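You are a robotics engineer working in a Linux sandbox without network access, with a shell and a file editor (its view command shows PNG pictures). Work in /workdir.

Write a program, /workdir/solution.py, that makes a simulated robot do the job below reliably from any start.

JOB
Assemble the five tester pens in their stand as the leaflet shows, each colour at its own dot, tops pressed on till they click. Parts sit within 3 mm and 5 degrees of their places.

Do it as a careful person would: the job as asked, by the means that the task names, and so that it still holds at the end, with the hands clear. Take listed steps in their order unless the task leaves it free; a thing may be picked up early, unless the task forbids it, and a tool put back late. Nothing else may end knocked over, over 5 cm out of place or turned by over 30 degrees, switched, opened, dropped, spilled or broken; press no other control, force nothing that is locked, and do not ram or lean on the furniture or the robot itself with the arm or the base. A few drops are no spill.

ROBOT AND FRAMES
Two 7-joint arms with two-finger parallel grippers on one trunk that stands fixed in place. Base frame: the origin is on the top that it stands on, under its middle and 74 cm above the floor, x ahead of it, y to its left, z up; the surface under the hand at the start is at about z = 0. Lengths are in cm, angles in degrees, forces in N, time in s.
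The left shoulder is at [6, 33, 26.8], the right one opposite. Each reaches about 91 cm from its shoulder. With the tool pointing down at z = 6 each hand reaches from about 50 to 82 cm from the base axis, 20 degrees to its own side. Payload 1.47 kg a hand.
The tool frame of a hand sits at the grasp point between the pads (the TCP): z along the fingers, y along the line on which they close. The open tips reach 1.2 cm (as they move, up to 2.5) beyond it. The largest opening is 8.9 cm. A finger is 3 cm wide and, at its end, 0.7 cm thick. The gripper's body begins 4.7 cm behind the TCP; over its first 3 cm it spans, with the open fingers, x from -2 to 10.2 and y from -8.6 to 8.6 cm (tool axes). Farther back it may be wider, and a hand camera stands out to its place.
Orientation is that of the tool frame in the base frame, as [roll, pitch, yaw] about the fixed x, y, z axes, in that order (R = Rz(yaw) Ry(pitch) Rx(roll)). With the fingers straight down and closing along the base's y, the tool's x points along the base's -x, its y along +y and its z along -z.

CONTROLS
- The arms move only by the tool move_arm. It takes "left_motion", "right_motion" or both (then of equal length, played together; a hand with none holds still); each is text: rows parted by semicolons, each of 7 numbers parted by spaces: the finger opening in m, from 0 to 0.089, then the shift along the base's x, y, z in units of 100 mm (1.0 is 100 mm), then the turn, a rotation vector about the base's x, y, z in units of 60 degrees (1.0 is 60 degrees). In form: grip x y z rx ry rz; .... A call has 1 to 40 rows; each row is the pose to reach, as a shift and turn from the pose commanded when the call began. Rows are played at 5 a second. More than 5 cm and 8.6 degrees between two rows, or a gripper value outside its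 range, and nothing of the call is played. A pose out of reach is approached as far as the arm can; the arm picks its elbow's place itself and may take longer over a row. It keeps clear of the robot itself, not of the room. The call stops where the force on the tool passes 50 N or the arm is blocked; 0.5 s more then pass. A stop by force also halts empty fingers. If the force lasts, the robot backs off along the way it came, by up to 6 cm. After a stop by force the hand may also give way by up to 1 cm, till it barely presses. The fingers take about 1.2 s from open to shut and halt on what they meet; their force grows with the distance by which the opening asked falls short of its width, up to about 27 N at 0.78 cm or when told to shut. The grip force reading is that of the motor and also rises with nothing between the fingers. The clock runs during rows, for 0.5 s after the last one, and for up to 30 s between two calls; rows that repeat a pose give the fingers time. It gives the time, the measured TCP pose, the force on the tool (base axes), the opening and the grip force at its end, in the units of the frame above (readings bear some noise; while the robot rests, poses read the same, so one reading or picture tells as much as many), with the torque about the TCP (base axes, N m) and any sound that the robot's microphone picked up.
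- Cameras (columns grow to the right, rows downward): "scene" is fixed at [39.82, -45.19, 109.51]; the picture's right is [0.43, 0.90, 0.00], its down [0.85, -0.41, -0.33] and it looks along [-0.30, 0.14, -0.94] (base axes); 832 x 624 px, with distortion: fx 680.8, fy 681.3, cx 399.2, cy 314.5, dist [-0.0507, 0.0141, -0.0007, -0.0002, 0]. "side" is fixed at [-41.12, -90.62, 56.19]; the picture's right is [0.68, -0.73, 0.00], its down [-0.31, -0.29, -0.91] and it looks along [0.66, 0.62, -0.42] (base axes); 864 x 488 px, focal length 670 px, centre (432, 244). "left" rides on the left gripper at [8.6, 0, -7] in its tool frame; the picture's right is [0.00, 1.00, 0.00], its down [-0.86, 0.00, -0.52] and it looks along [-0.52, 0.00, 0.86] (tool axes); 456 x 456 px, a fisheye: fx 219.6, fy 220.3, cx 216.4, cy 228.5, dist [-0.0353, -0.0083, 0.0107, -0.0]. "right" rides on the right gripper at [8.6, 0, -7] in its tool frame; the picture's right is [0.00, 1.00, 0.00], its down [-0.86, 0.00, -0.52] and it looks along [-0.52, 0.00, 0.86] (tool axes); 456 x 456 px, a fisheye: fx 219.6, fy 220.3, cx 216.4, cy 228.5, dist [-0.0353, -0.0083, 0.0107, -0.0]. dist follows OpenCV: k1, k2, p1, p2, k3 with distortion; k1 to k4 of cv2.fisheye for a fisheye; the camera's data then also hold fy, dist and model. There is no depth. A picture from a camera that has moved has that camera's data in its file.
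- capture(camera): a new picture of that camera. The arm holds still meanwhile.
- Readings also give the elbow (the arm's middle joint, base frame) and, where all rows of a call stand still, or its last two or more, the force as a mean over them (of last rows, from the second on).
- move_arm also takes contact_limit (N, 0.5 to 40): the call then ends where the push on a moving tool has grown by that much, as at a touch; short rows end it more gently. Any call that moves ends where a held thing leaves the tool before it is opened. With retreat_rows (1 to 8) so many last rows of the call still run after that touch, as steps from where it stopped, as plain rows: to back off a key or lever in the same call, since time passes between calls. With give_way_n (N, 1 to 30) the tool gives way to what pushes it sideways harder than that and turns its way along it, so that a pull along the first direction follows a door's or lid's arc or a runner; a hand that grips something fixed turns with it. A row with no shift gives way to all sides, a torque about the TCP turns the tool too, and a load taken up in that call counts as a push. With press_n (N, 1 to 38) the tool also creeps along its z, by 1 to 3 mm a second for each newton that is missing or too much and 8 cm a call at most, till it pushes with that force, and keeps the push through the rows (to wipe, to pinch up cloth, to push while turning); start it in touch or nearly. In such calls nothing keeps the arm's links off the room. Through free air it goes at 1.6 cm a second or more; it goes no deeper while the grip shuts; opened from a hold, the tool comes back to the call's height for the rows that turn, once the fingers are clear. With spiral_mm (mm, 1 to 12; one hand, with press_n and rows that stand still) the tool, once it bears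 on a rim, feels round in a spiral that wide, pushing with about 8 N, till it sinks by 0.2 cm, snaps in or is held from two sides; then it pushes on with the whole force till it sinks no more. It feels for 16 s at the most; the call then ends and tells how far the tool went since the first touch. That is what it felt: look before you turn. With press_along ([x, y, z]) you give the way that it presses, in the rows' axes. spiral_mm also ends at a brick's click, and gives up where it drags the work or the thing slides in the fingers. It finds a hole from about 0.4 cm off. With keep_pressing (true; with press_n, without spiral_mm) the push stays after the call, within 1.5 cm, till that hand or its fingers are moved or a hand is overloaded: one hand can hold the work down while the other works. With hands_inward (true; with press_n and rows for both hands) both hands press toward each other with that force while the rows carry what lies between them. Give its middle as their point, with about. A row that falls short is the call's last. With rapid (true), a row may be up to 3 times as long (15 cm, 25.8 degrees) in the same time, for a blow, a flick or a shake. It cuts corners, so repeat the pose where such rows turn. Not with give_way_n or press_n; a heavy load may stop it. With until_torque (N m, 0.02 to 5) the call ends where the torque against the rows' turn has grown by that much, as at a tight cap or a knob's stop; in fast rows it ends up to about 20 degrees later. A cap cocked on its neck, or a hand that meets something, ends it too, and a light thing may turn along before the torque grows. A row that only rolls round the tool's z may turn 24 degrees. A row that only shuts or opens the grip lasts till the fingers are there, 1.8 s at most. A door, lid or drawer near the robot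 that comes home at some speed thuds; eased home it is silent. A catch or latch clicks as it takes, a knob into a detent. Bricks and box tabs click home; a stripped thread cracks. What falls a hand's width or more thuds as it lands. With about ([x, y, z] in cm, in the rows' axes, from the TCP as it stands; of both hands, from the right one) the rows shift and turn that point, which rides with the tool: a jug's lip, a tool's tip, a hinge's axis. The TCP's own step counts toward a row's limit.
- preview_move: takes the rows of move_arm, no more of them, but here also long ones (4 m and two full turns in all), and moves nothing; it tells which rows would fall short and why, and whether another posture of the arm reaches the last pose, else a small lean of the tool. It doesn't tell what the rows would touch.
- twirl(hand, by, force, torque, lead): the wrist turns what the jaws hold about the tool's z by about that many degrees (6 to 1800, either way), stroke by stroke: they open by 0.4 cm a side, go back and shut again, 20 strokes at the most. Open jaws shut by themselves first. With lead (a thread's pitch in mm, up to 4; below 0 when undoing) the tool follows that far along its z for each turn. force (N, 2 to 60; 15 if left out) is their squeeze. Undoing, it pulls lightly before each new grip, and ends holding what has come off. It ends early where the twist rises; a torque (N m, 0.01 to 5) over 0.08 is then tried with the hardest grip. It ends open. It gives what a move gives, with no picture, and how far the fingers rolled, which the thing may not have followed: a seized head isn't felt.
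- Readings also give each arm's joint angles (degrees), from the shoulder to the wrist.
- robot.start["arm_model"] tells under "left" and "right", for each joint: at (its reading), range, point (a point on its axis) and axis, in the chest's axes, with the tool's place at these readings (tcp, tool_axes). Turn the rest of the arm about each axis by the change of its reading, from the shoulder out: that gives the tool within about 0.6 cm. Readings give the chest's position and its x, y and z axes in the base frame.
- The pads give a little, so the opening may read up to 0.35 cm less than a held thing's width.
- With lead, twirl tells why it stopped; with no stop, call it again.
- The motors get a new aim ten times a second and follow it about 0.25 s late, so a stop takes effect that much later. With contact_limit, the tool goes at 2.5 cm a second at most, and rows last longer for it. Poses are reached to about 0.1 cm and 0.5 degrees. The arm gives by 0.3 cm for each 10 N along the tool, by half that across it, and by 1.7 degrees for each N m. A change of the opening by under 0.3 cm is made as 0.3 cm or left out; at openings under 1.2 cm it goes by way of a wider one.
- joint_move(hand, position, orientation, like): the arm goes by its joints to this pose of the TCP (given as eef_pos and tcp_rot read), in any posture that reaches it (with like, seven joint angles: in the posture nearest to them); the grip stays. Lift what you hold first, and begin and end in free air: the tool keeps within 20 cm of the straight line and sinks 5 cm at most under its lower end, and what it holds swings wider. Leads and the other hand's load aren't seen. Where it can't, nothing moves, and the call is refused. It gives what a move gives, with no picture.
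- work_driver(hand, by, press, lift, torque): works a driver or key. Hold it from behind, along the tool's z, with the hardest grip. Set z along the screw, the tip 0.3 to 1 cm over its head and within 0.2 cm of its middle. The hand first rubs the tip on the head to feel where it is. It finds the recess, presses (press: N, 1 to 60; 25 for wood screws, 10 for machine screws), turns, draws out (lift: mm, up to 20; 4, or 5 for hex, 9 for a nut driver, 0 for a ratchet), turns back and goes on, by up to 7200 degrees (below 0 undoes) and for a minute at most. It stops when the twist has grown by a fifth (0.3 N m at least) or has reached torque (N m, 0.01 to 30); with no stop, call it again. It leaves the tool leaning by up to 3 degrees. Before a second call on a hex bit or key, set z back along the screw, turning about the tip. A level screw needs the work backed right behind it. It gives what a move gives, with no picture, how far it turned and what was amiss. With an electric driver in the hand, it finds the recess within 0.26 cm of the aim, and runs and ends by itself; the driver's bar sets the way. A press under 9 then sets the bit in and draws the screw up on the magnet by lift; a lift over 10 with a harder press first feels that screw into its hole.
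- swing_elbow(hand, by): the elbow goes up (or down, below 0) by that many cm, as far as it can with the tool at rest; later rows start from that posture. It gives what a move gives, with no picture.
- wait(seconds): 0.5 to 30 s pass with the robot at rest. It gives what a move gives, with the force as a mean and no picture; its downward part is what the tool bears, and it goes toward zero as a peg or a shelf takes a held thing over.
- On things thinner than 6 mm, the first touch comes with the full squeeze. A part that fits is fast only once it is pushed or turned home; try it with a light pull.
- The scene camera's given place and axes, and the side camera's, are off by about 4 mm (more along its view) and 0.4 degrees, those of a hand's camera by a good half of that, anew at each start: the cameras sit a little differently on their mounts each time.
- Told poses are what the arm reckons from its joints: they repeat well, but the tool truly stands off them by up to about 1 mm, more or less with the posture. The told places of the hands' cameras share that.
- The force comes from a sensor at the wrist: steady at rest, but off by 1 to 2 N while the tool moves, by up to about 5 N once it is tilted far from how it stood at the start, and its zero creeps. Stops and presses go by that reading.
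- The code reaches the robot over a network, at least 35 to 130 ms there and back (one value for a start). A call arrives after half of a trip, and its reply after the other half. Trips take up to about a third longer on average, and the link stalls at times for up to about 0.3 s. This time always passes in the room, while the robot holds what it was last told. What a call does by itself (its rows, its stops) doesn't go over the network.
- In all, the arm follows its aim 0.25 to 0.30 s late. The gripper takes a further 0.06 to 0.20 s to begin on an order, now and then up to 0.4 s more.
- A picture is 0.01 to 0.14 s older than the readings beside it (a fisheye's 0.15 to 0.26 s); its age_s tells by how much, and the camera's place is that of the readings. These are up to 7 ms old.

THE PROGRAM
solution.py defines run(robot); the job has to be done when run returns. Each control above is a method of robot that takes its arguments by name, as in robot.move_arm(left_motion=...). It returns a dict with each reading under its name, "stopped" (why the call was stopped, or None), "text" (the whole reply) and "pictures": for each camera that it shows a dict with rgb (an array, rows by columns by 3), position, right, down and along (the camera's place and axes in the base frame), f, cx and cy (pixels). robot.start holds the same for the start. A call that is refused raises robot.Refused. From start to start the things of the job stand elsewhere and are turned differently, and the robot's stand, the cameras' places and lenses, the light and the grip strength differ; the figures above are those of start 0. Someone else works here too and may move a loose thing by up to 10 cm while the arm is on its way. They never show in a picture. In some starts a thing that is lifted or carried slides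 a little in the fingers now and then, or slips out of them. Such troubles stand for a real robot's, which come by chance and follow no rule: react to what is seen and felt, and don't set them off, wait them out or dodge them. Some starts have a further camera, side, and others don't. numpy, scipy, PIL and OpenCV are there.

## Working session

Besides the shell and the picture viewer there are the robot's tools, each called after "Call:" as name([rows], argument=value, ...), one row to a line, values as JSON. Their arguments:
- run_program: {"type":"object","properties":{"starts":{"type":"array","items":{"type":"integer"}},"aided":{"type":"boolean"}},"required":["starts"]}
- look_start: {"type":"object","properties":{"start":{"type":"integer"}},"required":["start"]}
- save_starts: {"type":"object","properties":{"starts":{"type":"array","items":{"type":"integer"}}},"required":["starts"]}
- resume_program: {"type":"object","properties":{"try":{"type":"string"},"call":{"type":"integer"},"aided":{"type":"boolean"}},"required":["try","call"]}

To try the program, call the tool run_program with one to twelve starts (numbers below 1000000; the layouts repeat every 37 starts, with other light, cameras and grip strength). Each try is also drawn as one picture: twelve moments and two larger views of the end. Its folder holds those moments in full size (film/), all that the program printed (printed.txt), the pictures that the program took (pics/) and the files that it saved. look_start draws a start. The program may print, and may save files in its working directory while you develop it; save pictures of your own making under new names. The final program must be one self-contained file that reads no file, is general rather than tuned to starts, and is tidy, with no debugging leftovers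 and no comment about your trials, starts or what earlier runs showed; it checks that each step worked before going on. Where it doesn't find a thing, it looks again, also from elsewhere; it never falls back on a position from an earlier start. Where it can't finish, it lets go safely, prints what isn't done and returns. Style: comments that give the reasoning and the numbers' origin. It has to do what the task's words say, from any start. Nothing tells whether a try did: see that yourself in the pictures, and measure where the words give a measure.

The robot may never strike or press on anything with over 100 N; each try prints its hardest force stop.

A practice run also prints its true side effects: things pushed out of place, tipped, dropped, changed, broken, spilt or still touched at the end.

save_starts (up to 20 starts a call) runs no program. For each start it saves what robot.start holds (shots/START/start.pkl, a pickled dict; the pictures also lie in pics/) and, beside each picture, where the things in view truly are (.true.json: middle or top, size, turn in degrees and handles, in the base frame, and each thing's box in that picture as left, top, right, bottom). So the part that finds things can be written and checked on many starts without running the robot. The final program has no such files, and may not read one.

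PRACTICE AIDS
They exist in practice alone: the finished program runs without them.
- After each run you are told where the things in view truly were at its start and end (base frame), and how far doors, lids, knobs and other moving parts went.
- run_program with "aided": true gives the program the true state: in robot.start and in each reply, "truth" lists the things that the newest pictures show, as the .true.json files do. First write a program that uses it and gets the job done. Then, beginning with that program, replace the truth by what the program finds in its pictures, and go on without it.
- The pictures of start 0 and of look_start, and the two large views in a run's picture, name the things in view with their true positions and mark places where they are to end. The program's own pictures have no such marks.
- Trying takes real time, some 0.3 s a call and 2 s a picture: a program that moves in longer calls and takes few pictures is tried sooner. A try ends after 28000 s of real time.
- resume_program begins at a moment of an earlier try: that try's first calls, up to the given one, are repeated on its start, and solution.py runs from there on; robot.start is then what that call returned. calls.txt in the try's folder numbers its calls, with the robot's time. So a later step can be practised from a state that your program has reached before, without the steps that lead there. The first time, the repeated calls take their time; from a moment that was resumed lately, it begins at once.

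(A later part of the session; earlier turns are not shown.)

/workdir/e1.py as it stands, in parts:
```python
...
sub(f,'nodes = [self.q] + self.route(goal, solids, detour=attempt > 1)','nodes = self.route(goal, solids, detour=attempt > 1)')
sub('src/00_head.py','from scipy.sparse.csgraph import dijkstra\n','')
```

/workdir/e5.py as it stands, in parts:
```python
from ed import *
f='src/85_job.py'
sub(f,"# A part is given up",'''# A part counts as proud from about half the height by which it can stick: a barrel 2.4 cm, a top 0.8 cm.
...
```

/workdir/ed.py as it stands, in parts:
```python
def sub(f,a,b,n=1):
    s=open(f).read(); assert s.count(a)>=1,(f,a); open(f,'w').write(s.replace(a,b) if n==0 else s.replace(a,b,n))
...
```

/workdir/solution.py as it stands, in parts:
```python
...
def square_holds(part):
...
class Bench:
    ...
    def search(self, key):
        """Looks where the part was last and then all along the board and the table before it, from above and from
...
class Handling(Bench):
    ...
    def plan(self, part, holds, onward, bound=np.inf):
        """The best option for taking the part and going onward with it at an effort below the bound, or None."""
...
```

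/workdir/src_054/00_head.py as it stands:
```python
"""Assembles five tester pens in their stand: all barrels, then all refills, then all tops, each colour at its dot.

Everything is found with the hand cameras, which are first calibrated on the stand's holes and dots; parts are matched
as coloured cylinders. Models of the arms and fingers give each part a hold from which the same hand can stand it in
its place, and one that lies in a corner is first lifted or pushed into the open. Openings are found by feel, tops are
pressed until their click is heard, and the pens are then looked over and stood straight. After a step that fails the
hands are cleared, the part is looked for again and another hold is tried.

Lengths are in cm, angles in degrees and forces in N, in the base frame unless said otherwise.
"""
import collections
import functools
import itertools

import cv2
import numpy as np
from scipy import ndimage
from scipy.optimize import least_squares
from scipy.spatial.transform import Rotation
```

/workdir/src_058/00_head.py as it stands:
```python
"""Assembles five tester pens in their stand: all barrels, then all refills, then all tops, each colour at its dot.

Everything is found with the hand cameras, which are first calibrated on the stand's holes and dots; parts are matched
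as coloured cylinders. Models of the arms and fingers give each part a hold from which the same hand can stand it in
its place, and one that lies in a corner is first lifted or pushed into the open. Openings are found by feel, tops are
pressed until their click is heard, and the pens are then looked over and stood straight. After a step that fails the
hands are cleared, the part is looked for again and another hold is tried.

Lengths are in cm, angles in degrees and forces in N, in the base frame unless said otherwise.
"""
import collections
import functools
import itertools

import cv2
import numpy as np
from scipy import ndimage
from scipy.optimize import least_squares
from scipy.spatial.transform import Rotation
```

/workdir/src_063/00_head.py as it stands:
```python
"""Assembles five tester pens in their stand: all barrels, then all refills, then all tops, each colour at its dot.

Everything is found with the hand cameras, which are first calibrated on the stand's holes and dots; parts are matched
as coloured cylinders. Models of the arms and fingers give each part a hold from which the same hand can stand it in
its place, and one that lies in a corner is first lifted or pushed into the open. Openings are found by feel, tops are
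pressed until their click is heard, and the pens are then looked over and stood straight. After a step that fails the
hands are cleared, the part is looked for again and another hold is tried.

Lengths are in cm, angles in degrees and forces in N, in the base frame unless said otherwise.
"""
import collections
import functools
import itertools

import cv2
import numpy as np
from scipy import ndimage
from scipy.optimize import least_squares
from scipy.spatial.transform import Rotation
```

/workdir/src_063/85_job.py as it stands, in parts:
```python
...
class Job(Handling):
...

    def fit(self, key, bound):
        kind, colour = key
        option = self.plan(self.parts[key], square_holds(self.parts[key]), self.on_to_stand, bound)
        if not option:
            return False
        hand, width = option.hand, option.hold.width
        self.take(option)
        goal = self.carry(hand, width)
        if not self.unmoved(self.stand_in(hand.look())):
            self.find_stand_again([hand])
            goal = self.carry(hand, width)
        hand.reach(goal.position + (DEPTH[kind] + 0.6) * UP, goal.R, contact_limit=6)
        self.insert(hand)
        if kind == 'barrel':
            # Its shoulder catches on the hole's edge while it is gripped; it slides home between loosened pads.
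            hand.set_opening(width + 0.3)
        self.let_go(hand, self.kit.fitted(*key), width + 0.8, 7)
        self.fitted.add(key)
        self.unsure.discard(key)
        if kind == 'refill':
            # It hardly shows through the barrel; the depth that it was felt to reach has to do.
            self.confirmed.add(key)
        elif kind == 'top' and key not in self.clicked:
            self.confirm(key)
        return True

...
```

Call:
resume_program(try="065_start435", call=555, aided=true)

```text
start 435: the program ran to its end; ended at 995 s after 18 calls; force stops 0; side effects: none; picture: runs/066_start435/film.png
truly, at the start (base frame, cm): black pen barrel middle [21.9, 17.4, 2.7], turned -90.0 degrees; bare black refill middle [25.5, -26.4, 6.6], turned -90.0 degrees; blue pen barrel middle [21.9, 30.0, 2.7], turned -90.0 degrees; bare blue refill middle [25.5, -38.8, 6.6], turned -90.0 degrees; red pen barrel middle [21.9, 21.6, 2.7], turned -90.0 degrees; bare red refill middle [25.5, -30.4, 6.6], turned -90.0 degrees; green pen barrel middle [21.9, 13.2, 2.7], turned -90.0 degrees; bare green refill middle [25.5, -22.2, 6.6], turned -90.0 degrees; orange pen barrel middle [21.9, 25.8, 2.7], turned -90.0 degrees; bare orange refill middle [25.5, -34.7, 6.6], turned -90.0 degrees; black pen top middle [17.6, -30.5, 3.5], turned -90.0 degrees; blue pen top middle [21.2, -32.1, 1.5], turned -5.0 degrees; red pen top middle [20.8, -35.3, 1.5], turned 15.0 degrees; green pen top middle [14.7, -23.1, 1.5], turned -31.0 degrees; orange pen top middle [17.6, -26.3, 3.5], turned -90.0 degrees; tester pen leaflet middle [44.3, -2.4, 13.3], turned -96.0 degrees
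truly, at the end (base frame, cm): black pen barrel middle [21.4, 7.0, 7.4], turned 126.0 degrees; bare black refill middle [21.3, 7.0, 6.9], turned -88.0 degrees; blue pen barrel middle [21.5, 2.7, 7.4], turned 133.0 degrees; bare blue refill middle [21.5, 2.7, 6.9], turned -36.0 degrees; red pen barrel middle [21.6, -1.5, 7.4], turned 112.0 degrees; bare red refill middle [21.6, -1.5, 6.9], turned -101.0 degrees; green pen barrel middle [21.6, -5.6, 7.4], turned 114.0 degrees; bare green refill middle [21.6, -5.6, 6.9], turned -100.0 degrees; orange pen barrel middle [21.6, -9.9, 7.4], turned 113.0 degrees; bare orange refill middle [21.6, -9.9, 6.9], turned -56.0 degrees; black pen top middle [21.4, 7.0, 14.3], turned -138.0 degrees; blue pen top middle [21.4, -29.1, 1.5], turned -4.0 degrees; red pen top middle [20.9, -32.2, 1.5], turned 15.0 degrees; green pen top middle [26.1, 41.3, 0.6], turned 149.0 degrees; orange pen top middle [21.6, -9.9, 14.3], turned -80.0 degrees; pen tester stand middle [20.7, -1.5, 3.4], turned -89.0 degrees
placing (np.float64(26.080344053146003), np.float64(41.21518556958695), np.float64(0.9393864844352109), 240) [-2.93  0.    1.72] [ 0.98 -0.    0.17] [[-0.98  0.1  -0.17]
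 [ 0.1   1.    0.02]
 [ 0.17  0.   -0.98]] 1.23
[ 19.11 -43.88   0.94] 24 20 [] [0, 0]
[ 23.15 -47.83   0.94] 24 24 [] [0, 0]
[22.03 45.17  0.94] 24 0 [] [0, 0]
[ 27.1  -43.78   0.94] 24 21 [] [0, 0]
[26.08 41.22  0.94] 24 19 [] [39, 51]
[ 7.9  14.49  0.94] 24 22 [] [1, 2]
[21.58 20.66  0.94] 24 2 [] [1, 3]
[21.48 28.66  0.94] 24 2 [] [1, 0]
  #573 move l [25.74, 40.62, 10.88] F [0.4, -0.1, -0.5] w 2.25 []
```

```bash
cd /workdir; ./build.sh; python - <<'E'
import ast,collections,re
src=open('solution.py').read();t=ast.parse(src)
words=collections.Counter()
for n in ast.walk(t):
    if isinstance(n,ast.Name) and isinstance(n.ctx,ast.Load): words[n.id]+=1
    if isinstance(n,ast.Attribute) and isinstance(n.ctx,ast.Load): words[n.attr]+=1
defs=set()
for n in ast.walk(t):
    if isinstance(n,(ast.FunctionDef,ast.ClassDef)): defs.add(n.name)
    if isinstance(n,ast.Name) and isinstance(n.ctx,ast.Store): defs.add(n.id)
    if isinstance(n,ast.Attribute) and isinstance(n.ctx,ast.Store): defs.add(n.attr)
    if isinstance(n,(ast.Import,ast.ImportFrom)): defs|={(a.asname or a.name) for a in n.names}
print('unused:',sorted(d for d in defs if not words[d] and not d.startswith('__')))
for f in ast.walk(t):
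    if isinstance(f,ast.FunctionDef):
        used={n.id for n in ast.walk(f) if isinstance(n,ast.Name) and isinstance(n.ctx,ast.Load)}
        loc={a.arg for a in f.args.args}|{n.id for n in ast.walk(f) if isinstance(n,ast.Name) and isinstance(n.ctx,ast.Store)}
        if loc-used-{'_','self'}: print(f.name,loc-used-{'_'})
print(max(map(len,src.splitlines())),len(src.splitlines()))
for i,l in enumerate(src.splitlines(),1):
    if re.search(r'\b(trial|tries|run|runs|start \d|starts|earlier|debug|TODO|open\(|pickle|truth)\b',l): print(i,l.strip())
E
grep -n "ndimage" solution.py; cat build.sh
```

```text
unused: ['_', 'ndimage', 'run']
fit {'colour'}
120 2044
946 """The best places (score, point, yaw) of a pattern in a chart whose rows run along y. The pattern gives for
1098 # Scores (see settle) of parts that are there run from 0.55 up, and lie near 0.9 in the open. Holes stay below 0.45;
1611 def on_to_stand(self, starts):
1613 hand, hold, q = starts[0].hand, starts[0].hold, np.array([start.q for start in starts])
1616 return [start._replace(cost=start.cost + more) for start, more in zip(starts, onward)]
1618 def on_to_spot(self, starts):
1620 start = easiest(starts)
1631 starts = [start for start in self.options([hand], group[:24], HOVER, solids) if start.effort < bound]
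1632 best = easiest(start for start in starts and onward(starts) if start.effort < bound) or best
2036 def run(robot):
17:from scipy import ndimage
#!/bin/bash
# usage: build.sh [extra files...]
cd /workdir
python3 - "$@" <<'P'
import glob,sys
parts=[open(f).read().strip('\n') for f in sorted(glob.glob('src/*.py'))+sys.argv[1:]]
open('solution.py','w').write('\n\n\n'.join(parts)+'\n')
P
```

```bash
cd /workdir; python - <<'E'
from ed import *
sub('src/00_head.py','from scipy import ndimage\n','')
sub('src/85_job.py','''    def fit(self, key, bound):
        kind, colour = key
        option = self.plan(self.parts[key], square_holds(self.parts[key]), self.on_to_stand, bound)
''','''    def fit(self, key, bound):
        """Takes the part and puts it in its place, unless no hold leads there at an effort below the bound."""
        kind, part = key[0], self.parts[key]
        option = self.plan(part, square_holds(part), self.on_to_stand, bound)
''')
E
./build.sh; python -c "import ast;ast.parse(open('solution.py').read())"; grep -c "" solution.py; grep -n "dbg\|Spy\|pickle" solution.py; md5sum solution.py; cp solution.py final_a.py
cat > chk.py <<'E'
import sys,re,glob
for d in sorted(glob.glob('/workdir/runs/%s_start*'%sys.argv[1])): print(d[-8:],open(d+'/printed.txt').read().strip().replace('\n',' | ')[:400])
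E
```

```text
2044
f99f338a383193f2afbd102585742b6c  solution.py
```

Call:
run_program(starts=[518,519,521,522,523,524,527,528,529,531,532,533])

```text
start 518: the program ran to its end; ended at 1632 s after 939 calls; force stops 0; side effects: none; picture: runs/067_start518/film.png
truly, at the start (base frame, cm): black pen barrel middle [21.9, 7.4, 2.7], turned -90.0 degrees; bare black refill middle [25.5, -36.3, 6.6], turned -90.0 degrees; blue pen barrel middle [21.9, 20.0, 2.7], turned -90.0 degrees; bare blue refill middle [25.5, -48.8, 6.6], turned -90.0 degrees; red pen barrel middle [21.9, 11.6, 2.7], turned -90.0 degrees; bare red refill middle [25.5, -40.4, 6.6], turned -90.0 degrees; green pen barrel middle [21.9, 3.2, 2.7], turned -90.0 degrees; bare green refill middle [25.5, -32.1, 6.6], turned -90.0 degrees; orange pen barrel middle [21.9, 15.8, 2.7], turned -90.0 degrees; bare orange refill middle [25.5, -44.6, 6.6], turned -90.0 degrees; black pen top middle [22.9, -38.9, 1.5], turned 17.0 degrees; blue pen top middle [23.0, -47.9, 1.5], turned -16.0 degrees; red pen top middle [26.1, -54.4, 0.8], turned -112.0 degrees; green pen top middle [18.4, -26.7, 1.5], turned 93.0 degrees; orange pen top middle [21.0, -28.6, 1.5], turned 160.0 degrees; tester pen leaflet middle [48.6, -21.7, 13.3], turned -87.0 degrees
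truly, at the end (base frame, cm): black pen barrel middle [24.2, -6.1, 7.4], turned 156.0 degrees; bare black refill middle [24.2, -6.1, 6.9], turned -13.0 degrees; blue pen barrel middle [24.6, -10.2, 7.4], turned -161.0 degrees; bare blue refill middle [24.7, -10.3, 6.9], turned -82.0 degrees; red pen barrel middle [25.0, -14.6, 7.4], turned 117.0 degrees; bare red refill middle [25.0, -14.6, 6.9], turned -51.0 degrees; green pen barrel middle [25.3, -18.6, 7.4], turned 163.0 degrees; bare green refill middle [25.2, -18.6, 6.9], turned -74.0 degrees; orange pen barrel middle [25.7, -22.8, 7.4], turned 126.0 degrees; bare orange refill middle [25.7, -22.8, 6.9], turned 47.0 degrees; black pen top middle [24.2, -6.1, 14.3], turned 126.0 degrees; blue pen top middle [24.6, -10.2, 14.3], turned 92.0 degrees; red pen top middle [25.0, -14.6, 14.3], turned 168.0 degrees; green pen top middle [25.3, -18.6, 14.3], turned 83.0 degrees; orange pen top middle [25.7, -22.8, 14.3], turned -142.0 degrees
Setback: the left arm was stopped on its way
Setback: the green top slipped from the fingers
Setback: the left arm did not arrive
Setback: the fingers closed to 0.4 cm on the green top
All five pens are assembled.

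start 519: the program ran to its end; ended at 1018 s after 603 calls; force stops 0; side effects: none; picture: runs/067_start519/film.png
truly, at the start (base frame, cm): black pen barrel middle [31.9, 17.4, 2.7], turned -90.0 degrees; bare black refill middle [35.5, -26.4, 6.6], turned -90.0 degrees; blue pen barrel middle [31.9, 30.0, 2.7], turned -90.0 degrees; bare blue refill middle [35.5, -38.8, 6.6], turned -90.0 degrees; red pen barrel middle [31.9, 21.6, 2.7], turned -90.0 degrees; bare red refill middle [35.5, -30.4, 6.6], turned -90.0 degrees; green pen barrel middle [31.9, 13.2, 2.7], turned -90.0 degrees; bare green refill middle [35.5, -22.2, 6.6], turned -90.0 degrees; orange pen barrel middle [31.9, 25.8, 2.7], turned -90.0 degrees; bare orange refill middle [35.5, -34.7, 6.6], turned -90.0 degrees; black pen top middle [27.6, -30.5, 3.5], turned -90.0 degrees; blue pen top middle [31.9, -32.9, 1.5], turned 69.0 degrees; red pen top middle [24.6, -39.7, 1.5], turned -24.0 degrees; green pen top middle [27.6, -22.1, 3.5], turned -90.0 degrees; orange pen top middle [27.6, -26.3, 3.5], turned -90.0 degrees; tester pen leaflet middle [57.9, 4.9, 13.3], turned -85.0 degrees
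truly, at the end (base frame, cm): black pen barrel middle [31.5, 3.8, 7.4], turned -113.0 degrees; bare black refill middle [31.5, 3.8, 6.9], turned -74.0 degrees; blue pen barrel middle [31.5, -0.3, 7.4], turned -112.0 degrees; bare blue refill middle [31.5, -0.3, 6.9], turned -101.0 degrees; red pen barrel middle [31.6, -4.6, 7.4], turned -114.0 degrees; bare red refill middle [31.6, -4.6, 6.9], turned -112.0 degrees; green pen barrel middle [31.6, -8.7, 7.4], turned -112.0 degrees; bare green refill middle [31.5, -8.7, 6.9], turned -55.0 degrees; orange pen barrel middle [31.6, -13.0, 7.4], turned 112.0 degrees; bare orange refill middle [31.7, -13.0, 6.9], turned -59.0 degrees; black pen top middle [31.5, 3.8, 14.3], turned -111.0 degrees; blue pen top middle [31.5, -0.3, 14.3], turned -143.0 degrees; red pen top middle [31.6, -4.5, 14.3], turned 150.0 degrees; green pen top middle [31.6, -8.7, 14.3], turned -125.0 degrees; orange pen top middle [31.6, -13.0, 14.3], turned -96.0 degrees
All five pens are assembled.

start 521: the program ran to its end; ended at 1025 s after 588 calls; force stops 0; side effects: none; picture: runs/067_start521/film.png
truly, at the start (base frame, cm): black pen barrel middle [31.9, 7.4, 2.7], turned -90.0 degrees; bare black refill middle [35.5, -36.4, 6.6], turned -90.0 degrees; blue pen barrel middle [31.9, 20.0, 2.7], turned -90.0 degrees; bare blue refill middle [35.5, -48.8, 6.6], turned -90.0 degrees; red pen barrel middle [31.9, 11.6, 2.7], turned -90.0 degrees; bare red refill middle [35.5, -40.4, 6.6], turned -90.0 degrees; green pen barrel middle [31.9, 3.2, 2.7], turned -90.0 degrees; bare green refill middle [35.5, -32.2, 6.6], turned -90.0 degrees; orange pen barrel middle [31.9, 15.8, 2.7], turned -90.0 degrees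; bare orange refill middle [35.5, -44.7, 6.6], turned -90.0 degrees; black pen top middle [31.0, -39.2, 1.5], turned -39.0 degrees; blue pen top middle [24.6, -49.4, 1.5], turned -28.0 degrees; red pen top middle [27.8, -54.4, 0.8], turned -119.0 degrees; green pen top middle [25.1, -29.5, 1.5], turned 160.0 degrees; orange pen top middle [27.6, -36.3, 3.5], turned -90.0 degrees; pen tester stand middle [30.8, -14.5, 3.4], turned -90.0 degrees
truly, at the end (base frame, cm): black pen barrel middle [31.7, -6.1, 7.4], turned -112.0 degrees; bare black refill middle [31.7, -6.1, 6.9], turned -51.0 degrees; blue pen barrel middle [31.5, -10.3, 7.4], turned -114.0 degrees; bare blue refill middle [31.5, -10.3, 6.9], turned -36.0 degrees; red pen barrel middle [31.6, -14.6, 7.4], turned -109.0 degrees; bare red refill middle [31.6, -14.6, 6.9], turned -53.0 degrees; green pen barrel middle [31.6, -18.6, 7.4], turned -106.0 degrees; bare green refill middle [31.5, -18.6, 6.9], turned -72.0 degrees; orange pen barrel middle [31.5, -22.9, 7.4], turned -113.0 degrees; bare orange refill middle [31.5, -22.9, 6.9], turned -149.0 degrees; black pen top middle [31.7, -6.1, 14.3], turned 112.0 degrees; blue pen top middle [31.5, -10.3, 14.3], turned 141.0 degrees; red pen top middle [31.6, -14.6, 14.3], turned -176.0 degrees; green pen top middle [31.6, -18.6, 14.3], turned 149.0 degrees; orange pen top middle [31.5, -22.9, 14.3], turned -83.0 degrees
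All five pens are assembled.

start 522: the program ran to its end; ended at 917 s after 529 calls; force stops 0; side effects: none; picture: runs/067_start522/film.png
truly, at the start (base frame, cm): black pen barrel middle [31.9, 27.4, 2.7], turned -90.0 degrees; bare black refill middle [35.5, -16.3, 6.6], turned -90.0 degrees; blue pen barrel middle [31.9, 40.0, 2.7], turned -90.0 degrees; bare blue refill middle [35.5, -28.8, 6.6], turned -90.0 degrees; red pen barrel middle [31.9, 31.6, 2.7], turned -90.0 degrees; bare red refill middle [35.5, -20.4, 6.6], turned -90.0 degrees; green pen barrel middle [31.9, 23.2, 2.7], turned -90.0 degrees; bare green refill middle [35.5, -12.1, 6.6], turned -90.0 degrees; orange pen barrel middle [31.9, 35.8, 2.7], turned -90.0 degrees; bare orange refill middle [35.5, -24.6, 6.6], turned -90.0 degrees; black pen top middle [27.6, -20.5, 3.5], turned -90.0 degrees; blue pen top middle [24.8, -22.8, 1.5], turned 5.0 degrees; red pen top middle [31.2, -30.5, 1.5], turned -93.0 degrees; green pen top middle [25.4, -9.4, 1.5], turned -73.0 degrees; orange pen top middle [27.6, -16.3, 3.5], turned -90.0 degrees; pen tester stand middle [30.8, 5.5, 3.4], turned -90.0 degrees
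truly, at the end (base frame, cm): black pen barrel middle [31.6, 14.0, 7.4], turned -68.0 degrees; bare black refill middle [31.6, 14.0, 6.9], turned -73.0 degrees; blue pen barrel middle [31.6, 9.7, 7.4], turned -113.0 degrees; bare blue refill middle [31.6, 9.7, 6.9], turned -34.0 degrees; red pen barrel middle [31.6, 5.5, 7.4], turned -86.0 degrees; bare red refill middle [31.6, 5.5, 6.9], turned -66.0 degrees; green pen barrel middle [31.7, 1.4, 7.4], turned -120.0 degrees; bare green refill middle [31.7, 1.4, 6.9], turned -77.0 degrees; orange pen barrel middle [31.7, -2.9, 7.4], turned -68.0 degrees; bare orange refill middle [31.7, -2.9, 6.9], turned -58.0 degrees; black pen top middle [31.6, 14.0, 14.3], turned -57.0 degrees; blue pen top middle [31.6, 9.7, 14.3], turned 169.0 degrees; red pen top middle [31.6, 5.5, 14.3], turned -156.0 degrees; green pen top middle [31.7, 1.4, 14.3], turned -169.0 degrees; orange pen top middle [31.7, -2.9, 14.3], turned -34.0 degrees
All five pens are assembled.

start 523: the program ran to its end; ended at 1118 s after 637 calls; force stops 0; side effects: none; picture: runs/067_start523/film.png
truly, at the start (base frame, cm): black pen barrel middle [26.9, 7.4, 2.7], turned -90.0 degrees; bare black refill middle [30.5, -36.3, 6.6], turned -90.0 degrees; blue pen barrel middle [26.9, 20.0, 2.7], turned -90.0 degrees; bare blue refill middle [30.5, -48.8, 6.6], turned -90.0 degrees; red pen barrel middle [26.9, 11.6, 2.7], turned -90.0 degrees; bare red refill middle [30.5, -40.4, 6.6], turned -90.0 degrees; green pen barrel middle [26.9, 3.2, 2.7], turned -90.0 degrees; bare green refill middle [30.5, -32.1, 6.6], turned -90.0 degrees; orange pen barrel middle [26.9, 15.8, 2.7], turned -90.0 degrees; bare orange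 refill middle [30.5, -44.6, 6.6], turned -90.0 degrees; black pen top middle [26.2, -40.4, 1.5], turned 57.0 degrees; blue pen top middle [20.0, -45.5, 1.5], turned -14.0 degrees; red pen top middle [32.1, -51.7, 1.5], turned 92.0 degrees; green pen top middle [19.6, -30.2, 1.5], turned 26.0 degrees; orange pen top middle [19.8, -36.7, 1.5], turned 14.0 degrees; blue letter tile middle [8.8, -83.9, 4.1], turned -90.0 degrees
truly, at the end (base frame, cm): black pen barrel middle [26.5, -6.0, 7.4], turned -157.0 degrees; bare black refill middle [26.5, -6.0, 6.9], turned -59.0 degrees; blue pen barrel middle [26.6, -10.2, 7.4], turned -159.0 degrees; bare blue refill middle [26.6, -10.2, 6.9], turned -32.0 degrees; red pen barrel middle [26.5, -14.5, 7.4], turned -111.0 degrees; bare red refill middle [26.5, -14.5, 6.9], turned -77.0 degrees; green pen barrel middle [26.6, -18.7, 7.4], turned -159.0 degrees; bare green refill middle [26.6, -18.7, 6.9], turned 174.0 degrees; orange pen barrel middle [26.6, -23.0, 7.4], turned 113.0 degrees; bare orange refill middle [26.5, -23.0, 6.9], turned -33.0 degrees; black pen top middle [26.5, -6.0, 14.3], turned 120.0 degrees; blue pen top middle [26.6, -10.2, 14.3], turned 82.0 degrees; red pen top middle [26.5, -14.5, 14.3], turned 65.0 degrees; green pen top middle [26.6, -18.7, 14.3], turned 145.0 degrees; orange pen top middle [26.6, -23.0, 14.3], turned 167.0 degrees
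All five pens are assembled.

start 524: the program ran to its end; ended at 907 s after 566 calls; force stops 0; side effects: none; picture: runs/067_start524/film.png
truly, at the start (base frame, cm): black pen barrel middle [31.9, 27.4, 2.7], turned -90.0 degrees; bare black refill middle [35.5, -16.3, 6.6], turned -90.0 degrees; blue pen barrel middle [31.9, 40.0, 2.7], turned -90.0 degrees; bare blue refill middle [35.5, -28.8, 6.6], turned -90.0 degrees; red pen barrel middle [31.9, 31.6, 2.7], turned -90.0 degrees; bare red refill middle [35.5, -20.4, 6.6], turned -90.0 degrees; green pen barrel middle [31.9, 23.2, 2.7], turned -90.0 degrees; bare green refill middle [35.5, -12.1, 6.6], turned -90.0 degrees; orange pen barrel middle [31.9, 35.8, 2.7], turned -90.0 degrees; bare orange refill middle [35.5, -24.6, 6.6], turned -90.0 degrees; black pen top middle [31.0, -18.4, 1.5], turned 20.0 degrees; blue pen top middle [32.6, -27.4, 1.5], turned 31.0 degrees; red pen top middle [26.3, -32.3, 1.5], turned 38.0 degrees; green pen top middle [27.6, -12.1, 3.5], turned -90.0 degrees; orange pen top middle [27.6, -16.3, 3.5], turned -90.0 degrees; tester pen leaflet middle [55.7, -5.1, 13.3], turned -99.0 degrees
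truly, at the end (base frame, cm): black pen barrel middle [31.6, 13.9, 7.4], turned -96.0 degrees; bare black refill middle [31.6, 13.9, 6.9], turned -64.0 degrees; blue pen barrel middle [31.6, 9.8, 7.4], turned -61.0 degrees; bare blue refill middle [31.5, 9.7, 6.9], turned -26.0 degrees; red pen barrel middle [31.5, 5.6, 7.4], turned -112.0 degrees; bare red refill middle [31.5, 5.6, 6.9], turned -81.0 degrees; green pen barrel middle [31.6, 1.4, 7.4], turned -119.0 degrees; bare green refill middle [31.7, 1.4, 6.9], turned -84.0 degrees; orange pen barrel middle [31.6, -2.9, 7.4], turned -113.0 degrees; bare orange refill middle [31.6, -2.9, 6.9], turned -79.0 degrees; black pen top middle [31.6, 13.9, 14.3], turned 96.0 degrees; blue pen top middle [31.6, 9.8, 14.3], turned -161.0 degrees; red pen top middle [31.5, 5.6, 14.3], turned 175.0 degrees; green pen top middle [31.6, 1.4, 14.3], turned -32.0 degrees; orange pen top middle [31.6, -2.9, 14.3], turned -48.0 degrees
All five pens are assembled.

start 527: the program ran to its end; ended at 1109 s after 649 calls; force stops 0; side effects: none; picture: runs/067_start527/film.png
truly, at the start (base frame, cm): black pen barrel middle [21.9, 7.4, 2.7], turned -90.0 degrees; bare black refill middle [25.5, -36.3, 6.6], turned -90.0 degrees; blue pen barrel middle [21.9, 20.0, 2.7], turned -90.0 degrees; bare blue refill middle [25.5, -48.8, 6.6], turned -90.0 degrees; red pen barrel middle [21.9, 11.6, 2.7], turned -90.0 degrees; bare red refill middle [25.5, -40.4, 6.6], turned -90.0 degrees; green pen barrel middle [21.9, 3.2, 2.7], turned -90.0 degrees; bare green refill middle [25.5, -32.1, 6.6], turned -90.0 degrees; orange pen barrel middle [21.9, 15.8, 2.7], turned -90.0 degrees; bare orange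 refill middle [25.5, -44.6, 6.6], turned -90.0 degrees; black pen top middle [17.6, -40.5, 3.5], turned -90.0 degrees; blue pen top middle [14.6, -43.4, 1.5], turned 0.0 degrees; red pen top middle [20.1, -52.2, 1.5], turned 57.0 degrees; green pen top middle [17.6, -32.1, 3.5], turned -90.0 degrees; orange pen top middle [21.6, -38.1, 1.5], turned 107.0 degrees; sign post middle [9.8, -86.7, 7.0], turned -90.0 degrees
truly, at the end (base frame, cm): black pen barrel middle [21.6, -6.0, 7.4], turned 148.0 degrees; bare black refill middle [21.6, -6.0, 6.9], turned -25.0 degrees; blue pen barrel middle [21.7, -10.3, 7.4], turned 160.0 degrees; bare blue refill middle [21.6, -10.2, 6.9], turned -52.0 degrees; red pen barrel middle [21.6, -14.4, 7.4], turned 160.0 degrees; bare red refill middle [21.6, -14.4, 6.9], turned -59.0 degrees; green pen barrel middle [21.6, -18.7, 7.4], turned 168.0 degrees; bare green refill middle [21.5, -18.7, 6.9], turned -68.0 degrees; orange pen barrel middle [21.7, -22.9, 7.4], turned 158.0 degrees; bare orange refill middle [21.7, -23.0, 6.9], turned -11.0 degrees; black pen top middle [21.6, -6.1, 14.3], turned -173.0 degrees; blue pen top middle [21.7, -10.3, 14.3], turned -160.0 degrees; red pen top middle [21.6, -14.4, 14.3], turned 169.0 degrees; green pen top middle [21.6, -18.7, 14.3], turned -96.0 degrees; orange pen top middle [21.7, -22.9, 14.3], turned 173.0 degrees
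All five pens are assembled.

start 528: the program ran to its end; ended at 1000 s after 597 calls; force stops 0; side effects: none; picture: runs/067_start528/film.png
truly, at the start (base frame, cm): black pen barrel middle [21.9, 27.4, 2.7], turned -90.0 degrees; bare black refill middle [25.5, -16.4, 6.6], turned -90.0 degrees; blue pen barrel middle [21.9, 40.0, 2.7], turned -90.0 degrees; bare blue refill middle [25.5, -28.8, 6.6], turned -90.0 degrees; red pen barrel middle [21.9, 31.6, 2.7], turned -90.0 degrees; bare red refill middle [25.5, -20.4, 6.6], turned -90.0 degrees; green pen barrel middle [21.9, 23.2, 2.7], turned -90.0 degrees; bare green refill middle [25.5, -12.2, 6.6], turned -90.0 degrees; orange pen barrel middle [21.9, 35.8, 2.7], turned -90.0 degrees; bare orange refill middle [25.5, -24.7, 6.6], turned -90.0 degrees; black pen top middle [17.6, -20.5, 3.5], turned -90.0 degrees; blue pen top middle [21.9, -26.0, 1.5], turned 50.0 degrees; red pen top middle [21.7, -31.5, 1.5], turned -35.0 degrees; green pen top middle [17.6, -12.1, 3.5], turned -90.0 degrees; orange pen top middle [17.6, -16.3, 3.5], turned -90.0 degrees; tester pen leaflet middle [49.4, 7.2, 13.3], turned -92.0 degrees
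truly, at the end (base frame, cm): black pen barrel middle [21.6, 13.9, 7.4], turned 117.0 degrees; bare black refill middle [21.6, 13.9, 6.9], turned -118.0 degrees; blue pen barrel middle [21.6, 9.8, 7.4], turned 124.0 degrees; bare blue refill middle [21.6, 9.8, 6.9], turned -68.0 degrees; red pen barrel middle [21.7, 5.5, 7.4], turned 118.0 degrees; bare red refill middle [21.7, 5.5, 6.9], turned -73.0 degrees; green pen barrel middle [21.7, 1.4, 7.4], turned 113.0 degrees; bare green refill middle [21.7, 1.4, 6.9], turned -84.0 degrees; orange pen barrel middle [21.6, -2.8, 7.4], turned 119.0 degrees; bare orange refill middle [21.6, -2.9, 6.9], turned -88.0 degrees; black pen top middle [21.6, 13.9, 14.3], turned -89.0 degrees; blue pen top middle [21.6, 9.8, 14.3], turned 50.0 degrees; red pen top middle [21.7, 5.5, 14.3], turned 116.0 degrees; green pen top middle [21.7, 1.4, 14.3], turned -93.0 degrees; orange pen top middle [21.6, -2.8, 14.3], turned -144.0 degrees
Setback: the blue top found no way in
All five pens are assembled.

start 529: the program ran to its end; ended at 906 s after 532 calls; force stops 0; side effects: none; picture: runs/067_start529/film.png
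truly, at the start (base frame, cm): black pen barrel middle [26.9, 2.4, 2.7], turned -90.0 degrees; bare black refill middle [30.5, -41.4, 6.6], turned -90.0 degrees; blue pen barrel middle [26.9, 15.0, 2.7], turned -90.0 degrees; bare blue refill middle [30.5, -53.8, 6.6], turned -90.0 degrees; red pen barrel middle [26.9, 6.6, 2.7], turned -90.0 degrees; bare red refill middle [30.5, -45.4, 6.6], turned -90.0 degrees; green pen barrel middle [26.9, -1.8, 2.7], turned -90.0 degrees; bare green refill middle [30.5, -37.2, 6.6], turned -90.0 degrees; orange pen barrel middle [26.9, 10.8, 2.7], turned -90.0 degrees; bare orange refill middle [30.5, -49.7, 6.6], turned -90.0 degrees; black pen top middle [26.9, -43.1, 1.5], turned 39.0 degrees; blue pen top middle [26.5, -48.3, 1.5], turned 65.0 degrees; red pen top middle [19.8, -57.3, 1.5], turned -14.0 degrees; green pen top middle [22.6, -37.1, 3.5], turned -90.0 degrees; orange pen top middle [22.6, -41.3, 3.5], turned -90.0 degrees; tester pen leaflet middle [53.4, -15.1, 13.3], turned -89.0 degrees
truly, at the end (base frame, cm): black pen barrel middle [26.6, -11.2, 7.4], turned -159.0 degrees; bare black refill middle [26.6, -11.2, 6.9], turned -58.0 degrees; blue pen barrel middle [26.6, -15.4, 7.4], turned -108.0 degrees; bare blue refill middle [26.6, -15.4, 6.9], turned -31.0 degrees; red pen barrel middle [26.6, -19.6, 7.4], turned -161.0 degrees; bare red refill middle [26.6, -19.6, 6.9], turned -38.0 degrees; green pen barrel middle [26.6, -23.7, 7.4], turned -158.0 degrees; bare green refill middle [26.6, -23.7, 6.9], turned -66.0 degrees; orange pen barrel middle [26.7, -28.0, 7.4], turned -155.0 degrees; bare orange refill middle [26.7, -27.9, 6.9], turned 58.0 degrees; black pen top middle [26.6, -11.2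, 14.3], turned 80.0 degrees; blue pen top middle [26.6, -15.4, 14.3], turned 79.0 degrees; red pen top middle [26.6, -19.6, 14.3], turned 158.0 degrees; green pen top middle [26.6, -23.7, 14.3], turned -87.0 degrees; orange pen top middle [26.7, -28.0, 14.3], turned -72.0 degrees
All five pens are assembled.

start 531: the program ran to its end; ended at 1032 s after 633 calls; force stops 0; side effects: none; picture: runs/067_start531/film.png
truly, at the start (base frame, cm): black pen barrel middle [31.9, 27.4, 2.7], turned -90.0 degrees; bare black refill middle [35.5, -16.3, 6.6], turned -90.0 degrees; blue pen barrel middle [31.9, 40.0, 2.7], turned -90.0 degrees; bare blue refill middle [35.5, -28.8, 6.6], turned -90.0 degrees; red pen barrel middle [31.9, 31.6, 2.7], turned -90.0 degrees; bare red refill middle [35.5, -20.4, 6.6], turned -90.0 degrees; green pen barrel middle [31.9, 23.2, 2.7], turned -90.0 degrees; bare green refill middle [35.5, -12.1, 6.6], turned -90.0 degrees; orange pen barrel middle [31.9, 35.8, 2.7], turned -90.0 degrees; bare orange refill middle [35.5, -24.6, 6.6], turned -90.0 degrees; black pen top middle [32.4, -19.8, 1.5], turned 42.0 degrees; blue pen top middle [24.2, -21.5, 1.5], turned 50.0 degrees; red pen top middle [24.2, -29.6, 1.5], turned -43.0 degrees; green pen top middle [27.6, -12.1, 3.5], turned -90.0 degrees; orange pen top middle [24.4, -17.8, 1.5], turned 33.0 degrees; tester pen leaflet middle [57.5, 10.6, 13.3], turned -85.0 degrees
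truly, at the end (base frame, cm): black pen barrel middle [31.6, 13.9, 7.4], turned -82.0 degrees; bare black refill middle [31.5, 13.9, 6.9], turned -48.0 degrees; blue pen barrel middle [31.7, 9.7, 7.4], turned -97.0 degrees; bare blue refill middle [31.6, 9.7, 6.9], turned -34.0 degrees; red pen barrel middle [31.6, 5.5, 7.4], turned -69.0 degrees; bare red refill middle [31.6, 5.6, 6.9], turned -61.0 degrees; green pen barrel middle [31.6, 1.4, 7.4], turned -135.0 degrees; bare green refill middle [31.6, 1.4, 6.9], turned -79.0 degrees; orange pen barrel middle [31.6, -2.9, 7.4], turned -113.0 degrees; bare orange refill middle [31.7, -2.9, 6.9], turned -34.0 degrees; black pen top middle [31.6, 13.9, 14.3], turned 89.0 degrees; blue pen top middle [31.7, 9.7, 14.3], turned -84.0 degrees; red pen top middle [31.6, 5.5, 14.3], turned -144.0 degrees; green pen top middle [31.6, 1.4, 14.3], turned -51.0 degrees; orange pen top middle [31.6, -2.9, 14.3], turned 161.0 degrees
Setback: the fingers closed to 0.5 cm on the blue top
All five pens are assembled.

start 532: the program ran to its end; ended at 920 s after 578 calls; force stops 0; side effects: none; picture: runs/067_start532/film.png
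truly, at the start (base frame, cm): black pen barrel middle [31.9, 27.4, 2.7], turned -90.0 degrees; bare black refill middle [35.5, -16.4, 6.6], turned -90.0 degrees; blue pen barrel middle [31.9, 40.0, 2.7], turned -90.0 degrees; bare blue refill middle [35.5, -28.8, 6.6], turned -90.0 degrees; red pen barrel middle [31.9, 31.6, 2.7], turned -90.0 degrees; bare red refill middle [35.5, -20.4, 6.6], turned -90.0 degrees; green pen barrel middle [31.9, 23.2, 2.7], turned -90.0 degrees; bare green refill middle [35.5, -12.2, 6.6], turned -90.0 degrees; orange pen barrel middle [31.9, 35.8, 2.7], turned -90.0 degrees; bare orange refill middle [35.5, -24.7, 6.6], turned -90.0 degrees; black pen top middle [31.3, -21.6, 1.5], turned -33.0 degrees; blue pen top middle [25.1, -23.9, 1.5], turned -6.0 degrees; red pen top middle [24.6, -28.4, 1.5], turned -27.0 degrees; green pen top middle [27.6, -12.1, 3.5], turned -90.0 degrees; orange pen top middle [27.6, -16.3, 3.5], turned -90.0 degrees; tester pen leaflet middle [56.3, 2.7, 13.3], turned -86.0 degrees
truly, at the end (base frame, cm): black pen barrel middle [31.6, 13.9, 7.4], turned -46.0 degrees; bare black refill middle [31.6, 14.0, 6.9], turned -61.0 degrees; blue pen barrel middle [31.7, 9.7, 7.4], turned -114.0 degrees; bare blue refill middle [31.7, 9.7, 6.9], turned -15.0 degrees; red pen barrel middle [31.6, 5.4, 7.4], turned -114.0 degrees; bare red refill middle [31.5, 5.4, 6.9], turned -72.0 degrees; green pen barrel middle [31.6, 1.4, 7.4], turned -114.0 degrees; bare green refill middle [31.6, 1.4, 6.9], turned -80.0 degrees; orange pen barrel middle [31.6, -2.8, 7.4], turned -101.0 degrees; bare orange refill middle [31.6, -2.9, 6.9], turned -23.0 degrees; black pen top middle [31.6, 13.9, 14.3], turned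 -144.0 degrees; blue pen top middle [31.7, 9.7, 14.3], turned 11.0 degrees; red pen top middle [31.6, 5.4, 14.3], turned 73.0 degrees; green pen top middle [31.6, 1.4, 14.3], turned -32.0 degrees; orange pen top middle [31.6, -2.9, 14.3], turned -50.0 degrees
All five pens are assembled.

start 533: the program ran to its end; ended at 984 s after 584 calls; force stops 0; side effects: none; picture: runs/067_start533/film.png
truly, at the start (base frame, cm): black pen barrel middle [26.9, 2.4, 2.7], turned -90.0 degrees; bare black refill middle [30.5, -41.4, 6.6], turned -90.0 degrees; blue pen barrel middle [26.9, 15.0, 2.7], turned -90.0 degrees; bare blue refill middle [30.5, -53.8, 6.6], turned -90.0 degrees; red pen barrel middle [26.9, 6.6, 2.7], turned -90.0 degrees; bare red refill middle [30.5, -45.4, 6.6], turned -90.0 degrees; green pen barrel middle [26.9, -1.8, 2.7], turned -90.0 degrees; bare green refill middle [30.5, -37.2, 6.6], turned -90.0 degrees; orange pen barrel middle [26.9, 10.8, 2.7], turned -90.0 degrees; bare orange refill middle [30.5, -49.7, 6.6], turned -90.0 degrees; black pen top middle [26.0, -46.6, 1.5], turned -24.0 degrees; blue pen top middle [25.8, -51.2, 1.5], turned -40.0 degrees; red pen top middle [30.5, -59.0, 0.6], turned 67.0 degrees; green pen top middle [22.0, -33.2, 1.5], turned 52.0 degrees; orange pen top middle [22.6, -41.3, 3.5], turned -90.0 degrees; tester pen leaflet middle [51.5, -20.1, 13.3], turned -85.0 degrees
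truly, at the end (base frame, cm): black pen barrel middle [26.5, -11.0, 7.4], turned -156.0 degrees; bare black refill middle [26.5, -11.0, 6.9], turned -51.0 degrees; blue pen barrel middle [26.6, -15.3, 7.4], turned -123.0 degrees; bare blue refill middle [26.6, -15.3, 6.9], turned -29.0 degrees; red pen barrel middle [26.5, -19.4, 7.4], turned -113.0 degrees; bare red refill middle [26.5, -19.4, 6.9], turned -58.0 degrees; green pen barrel middle [26.6, -23.6, 7.4], turned -131.0 degrees; bare green refill middle [26.6, -23.7, 6.9], turned -73.0 degrees; orange pen barrel middle [26.6, -27.9, 7.4], turned -156.0 degrees; bare orange refill middle [26.6, -27.8, 6.9], turned 63.0 degrees; black pen top middle [26.5, -11.0, 14.3], turned 138.0 degrees; blue pen top middle [26.6, -15.2, 14.3], turned 143.0 degrees; red pen top middle [26.5, -19.4, 14.3], turned 110.0 degrees; green pen top middle [26.6, -23.6, 14.3], turned 81.0 degrees; orange pen top middle [26.6, -27.9, 14.3], turned -69.0 degrees
All five pens are assembled.
```

View /workdir/runs/067_start518/film.png

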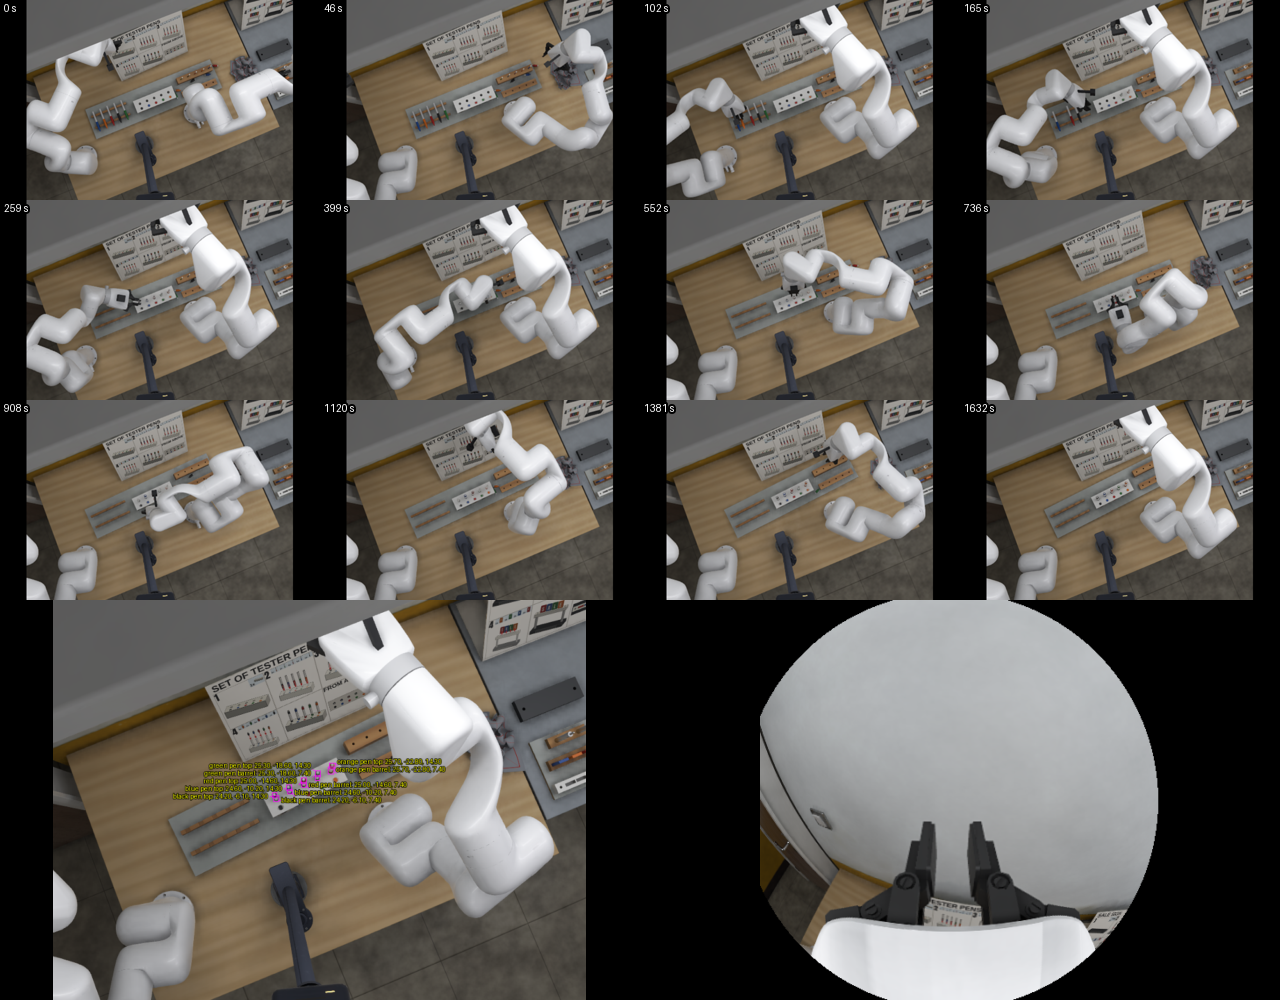

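```bash
cd /workdir; head -5 runs/067_start518/calls.txt | cut -c1-200; grep -c . runs/067_start518/calls.txt; ls runs/067_start518 runs/067_start518/pics | head -20
```

```text
1 1.1 s move_arm
2 2.9 s joint_move
3 4.8 s joint_move
4 6.6 s joint_move
5 8.9 s joint_move
939
runs/067_start518:
calls.txt
film
film.png
pics
printed.txt
solution.py

runs/067_start518/pics:
000_left.json
000_left.png
000_right.json
000_right.png
000_scene.json
000_scene.png
000_side.json
000_side.png
009_right.json
009_right.png
013_right.json
```

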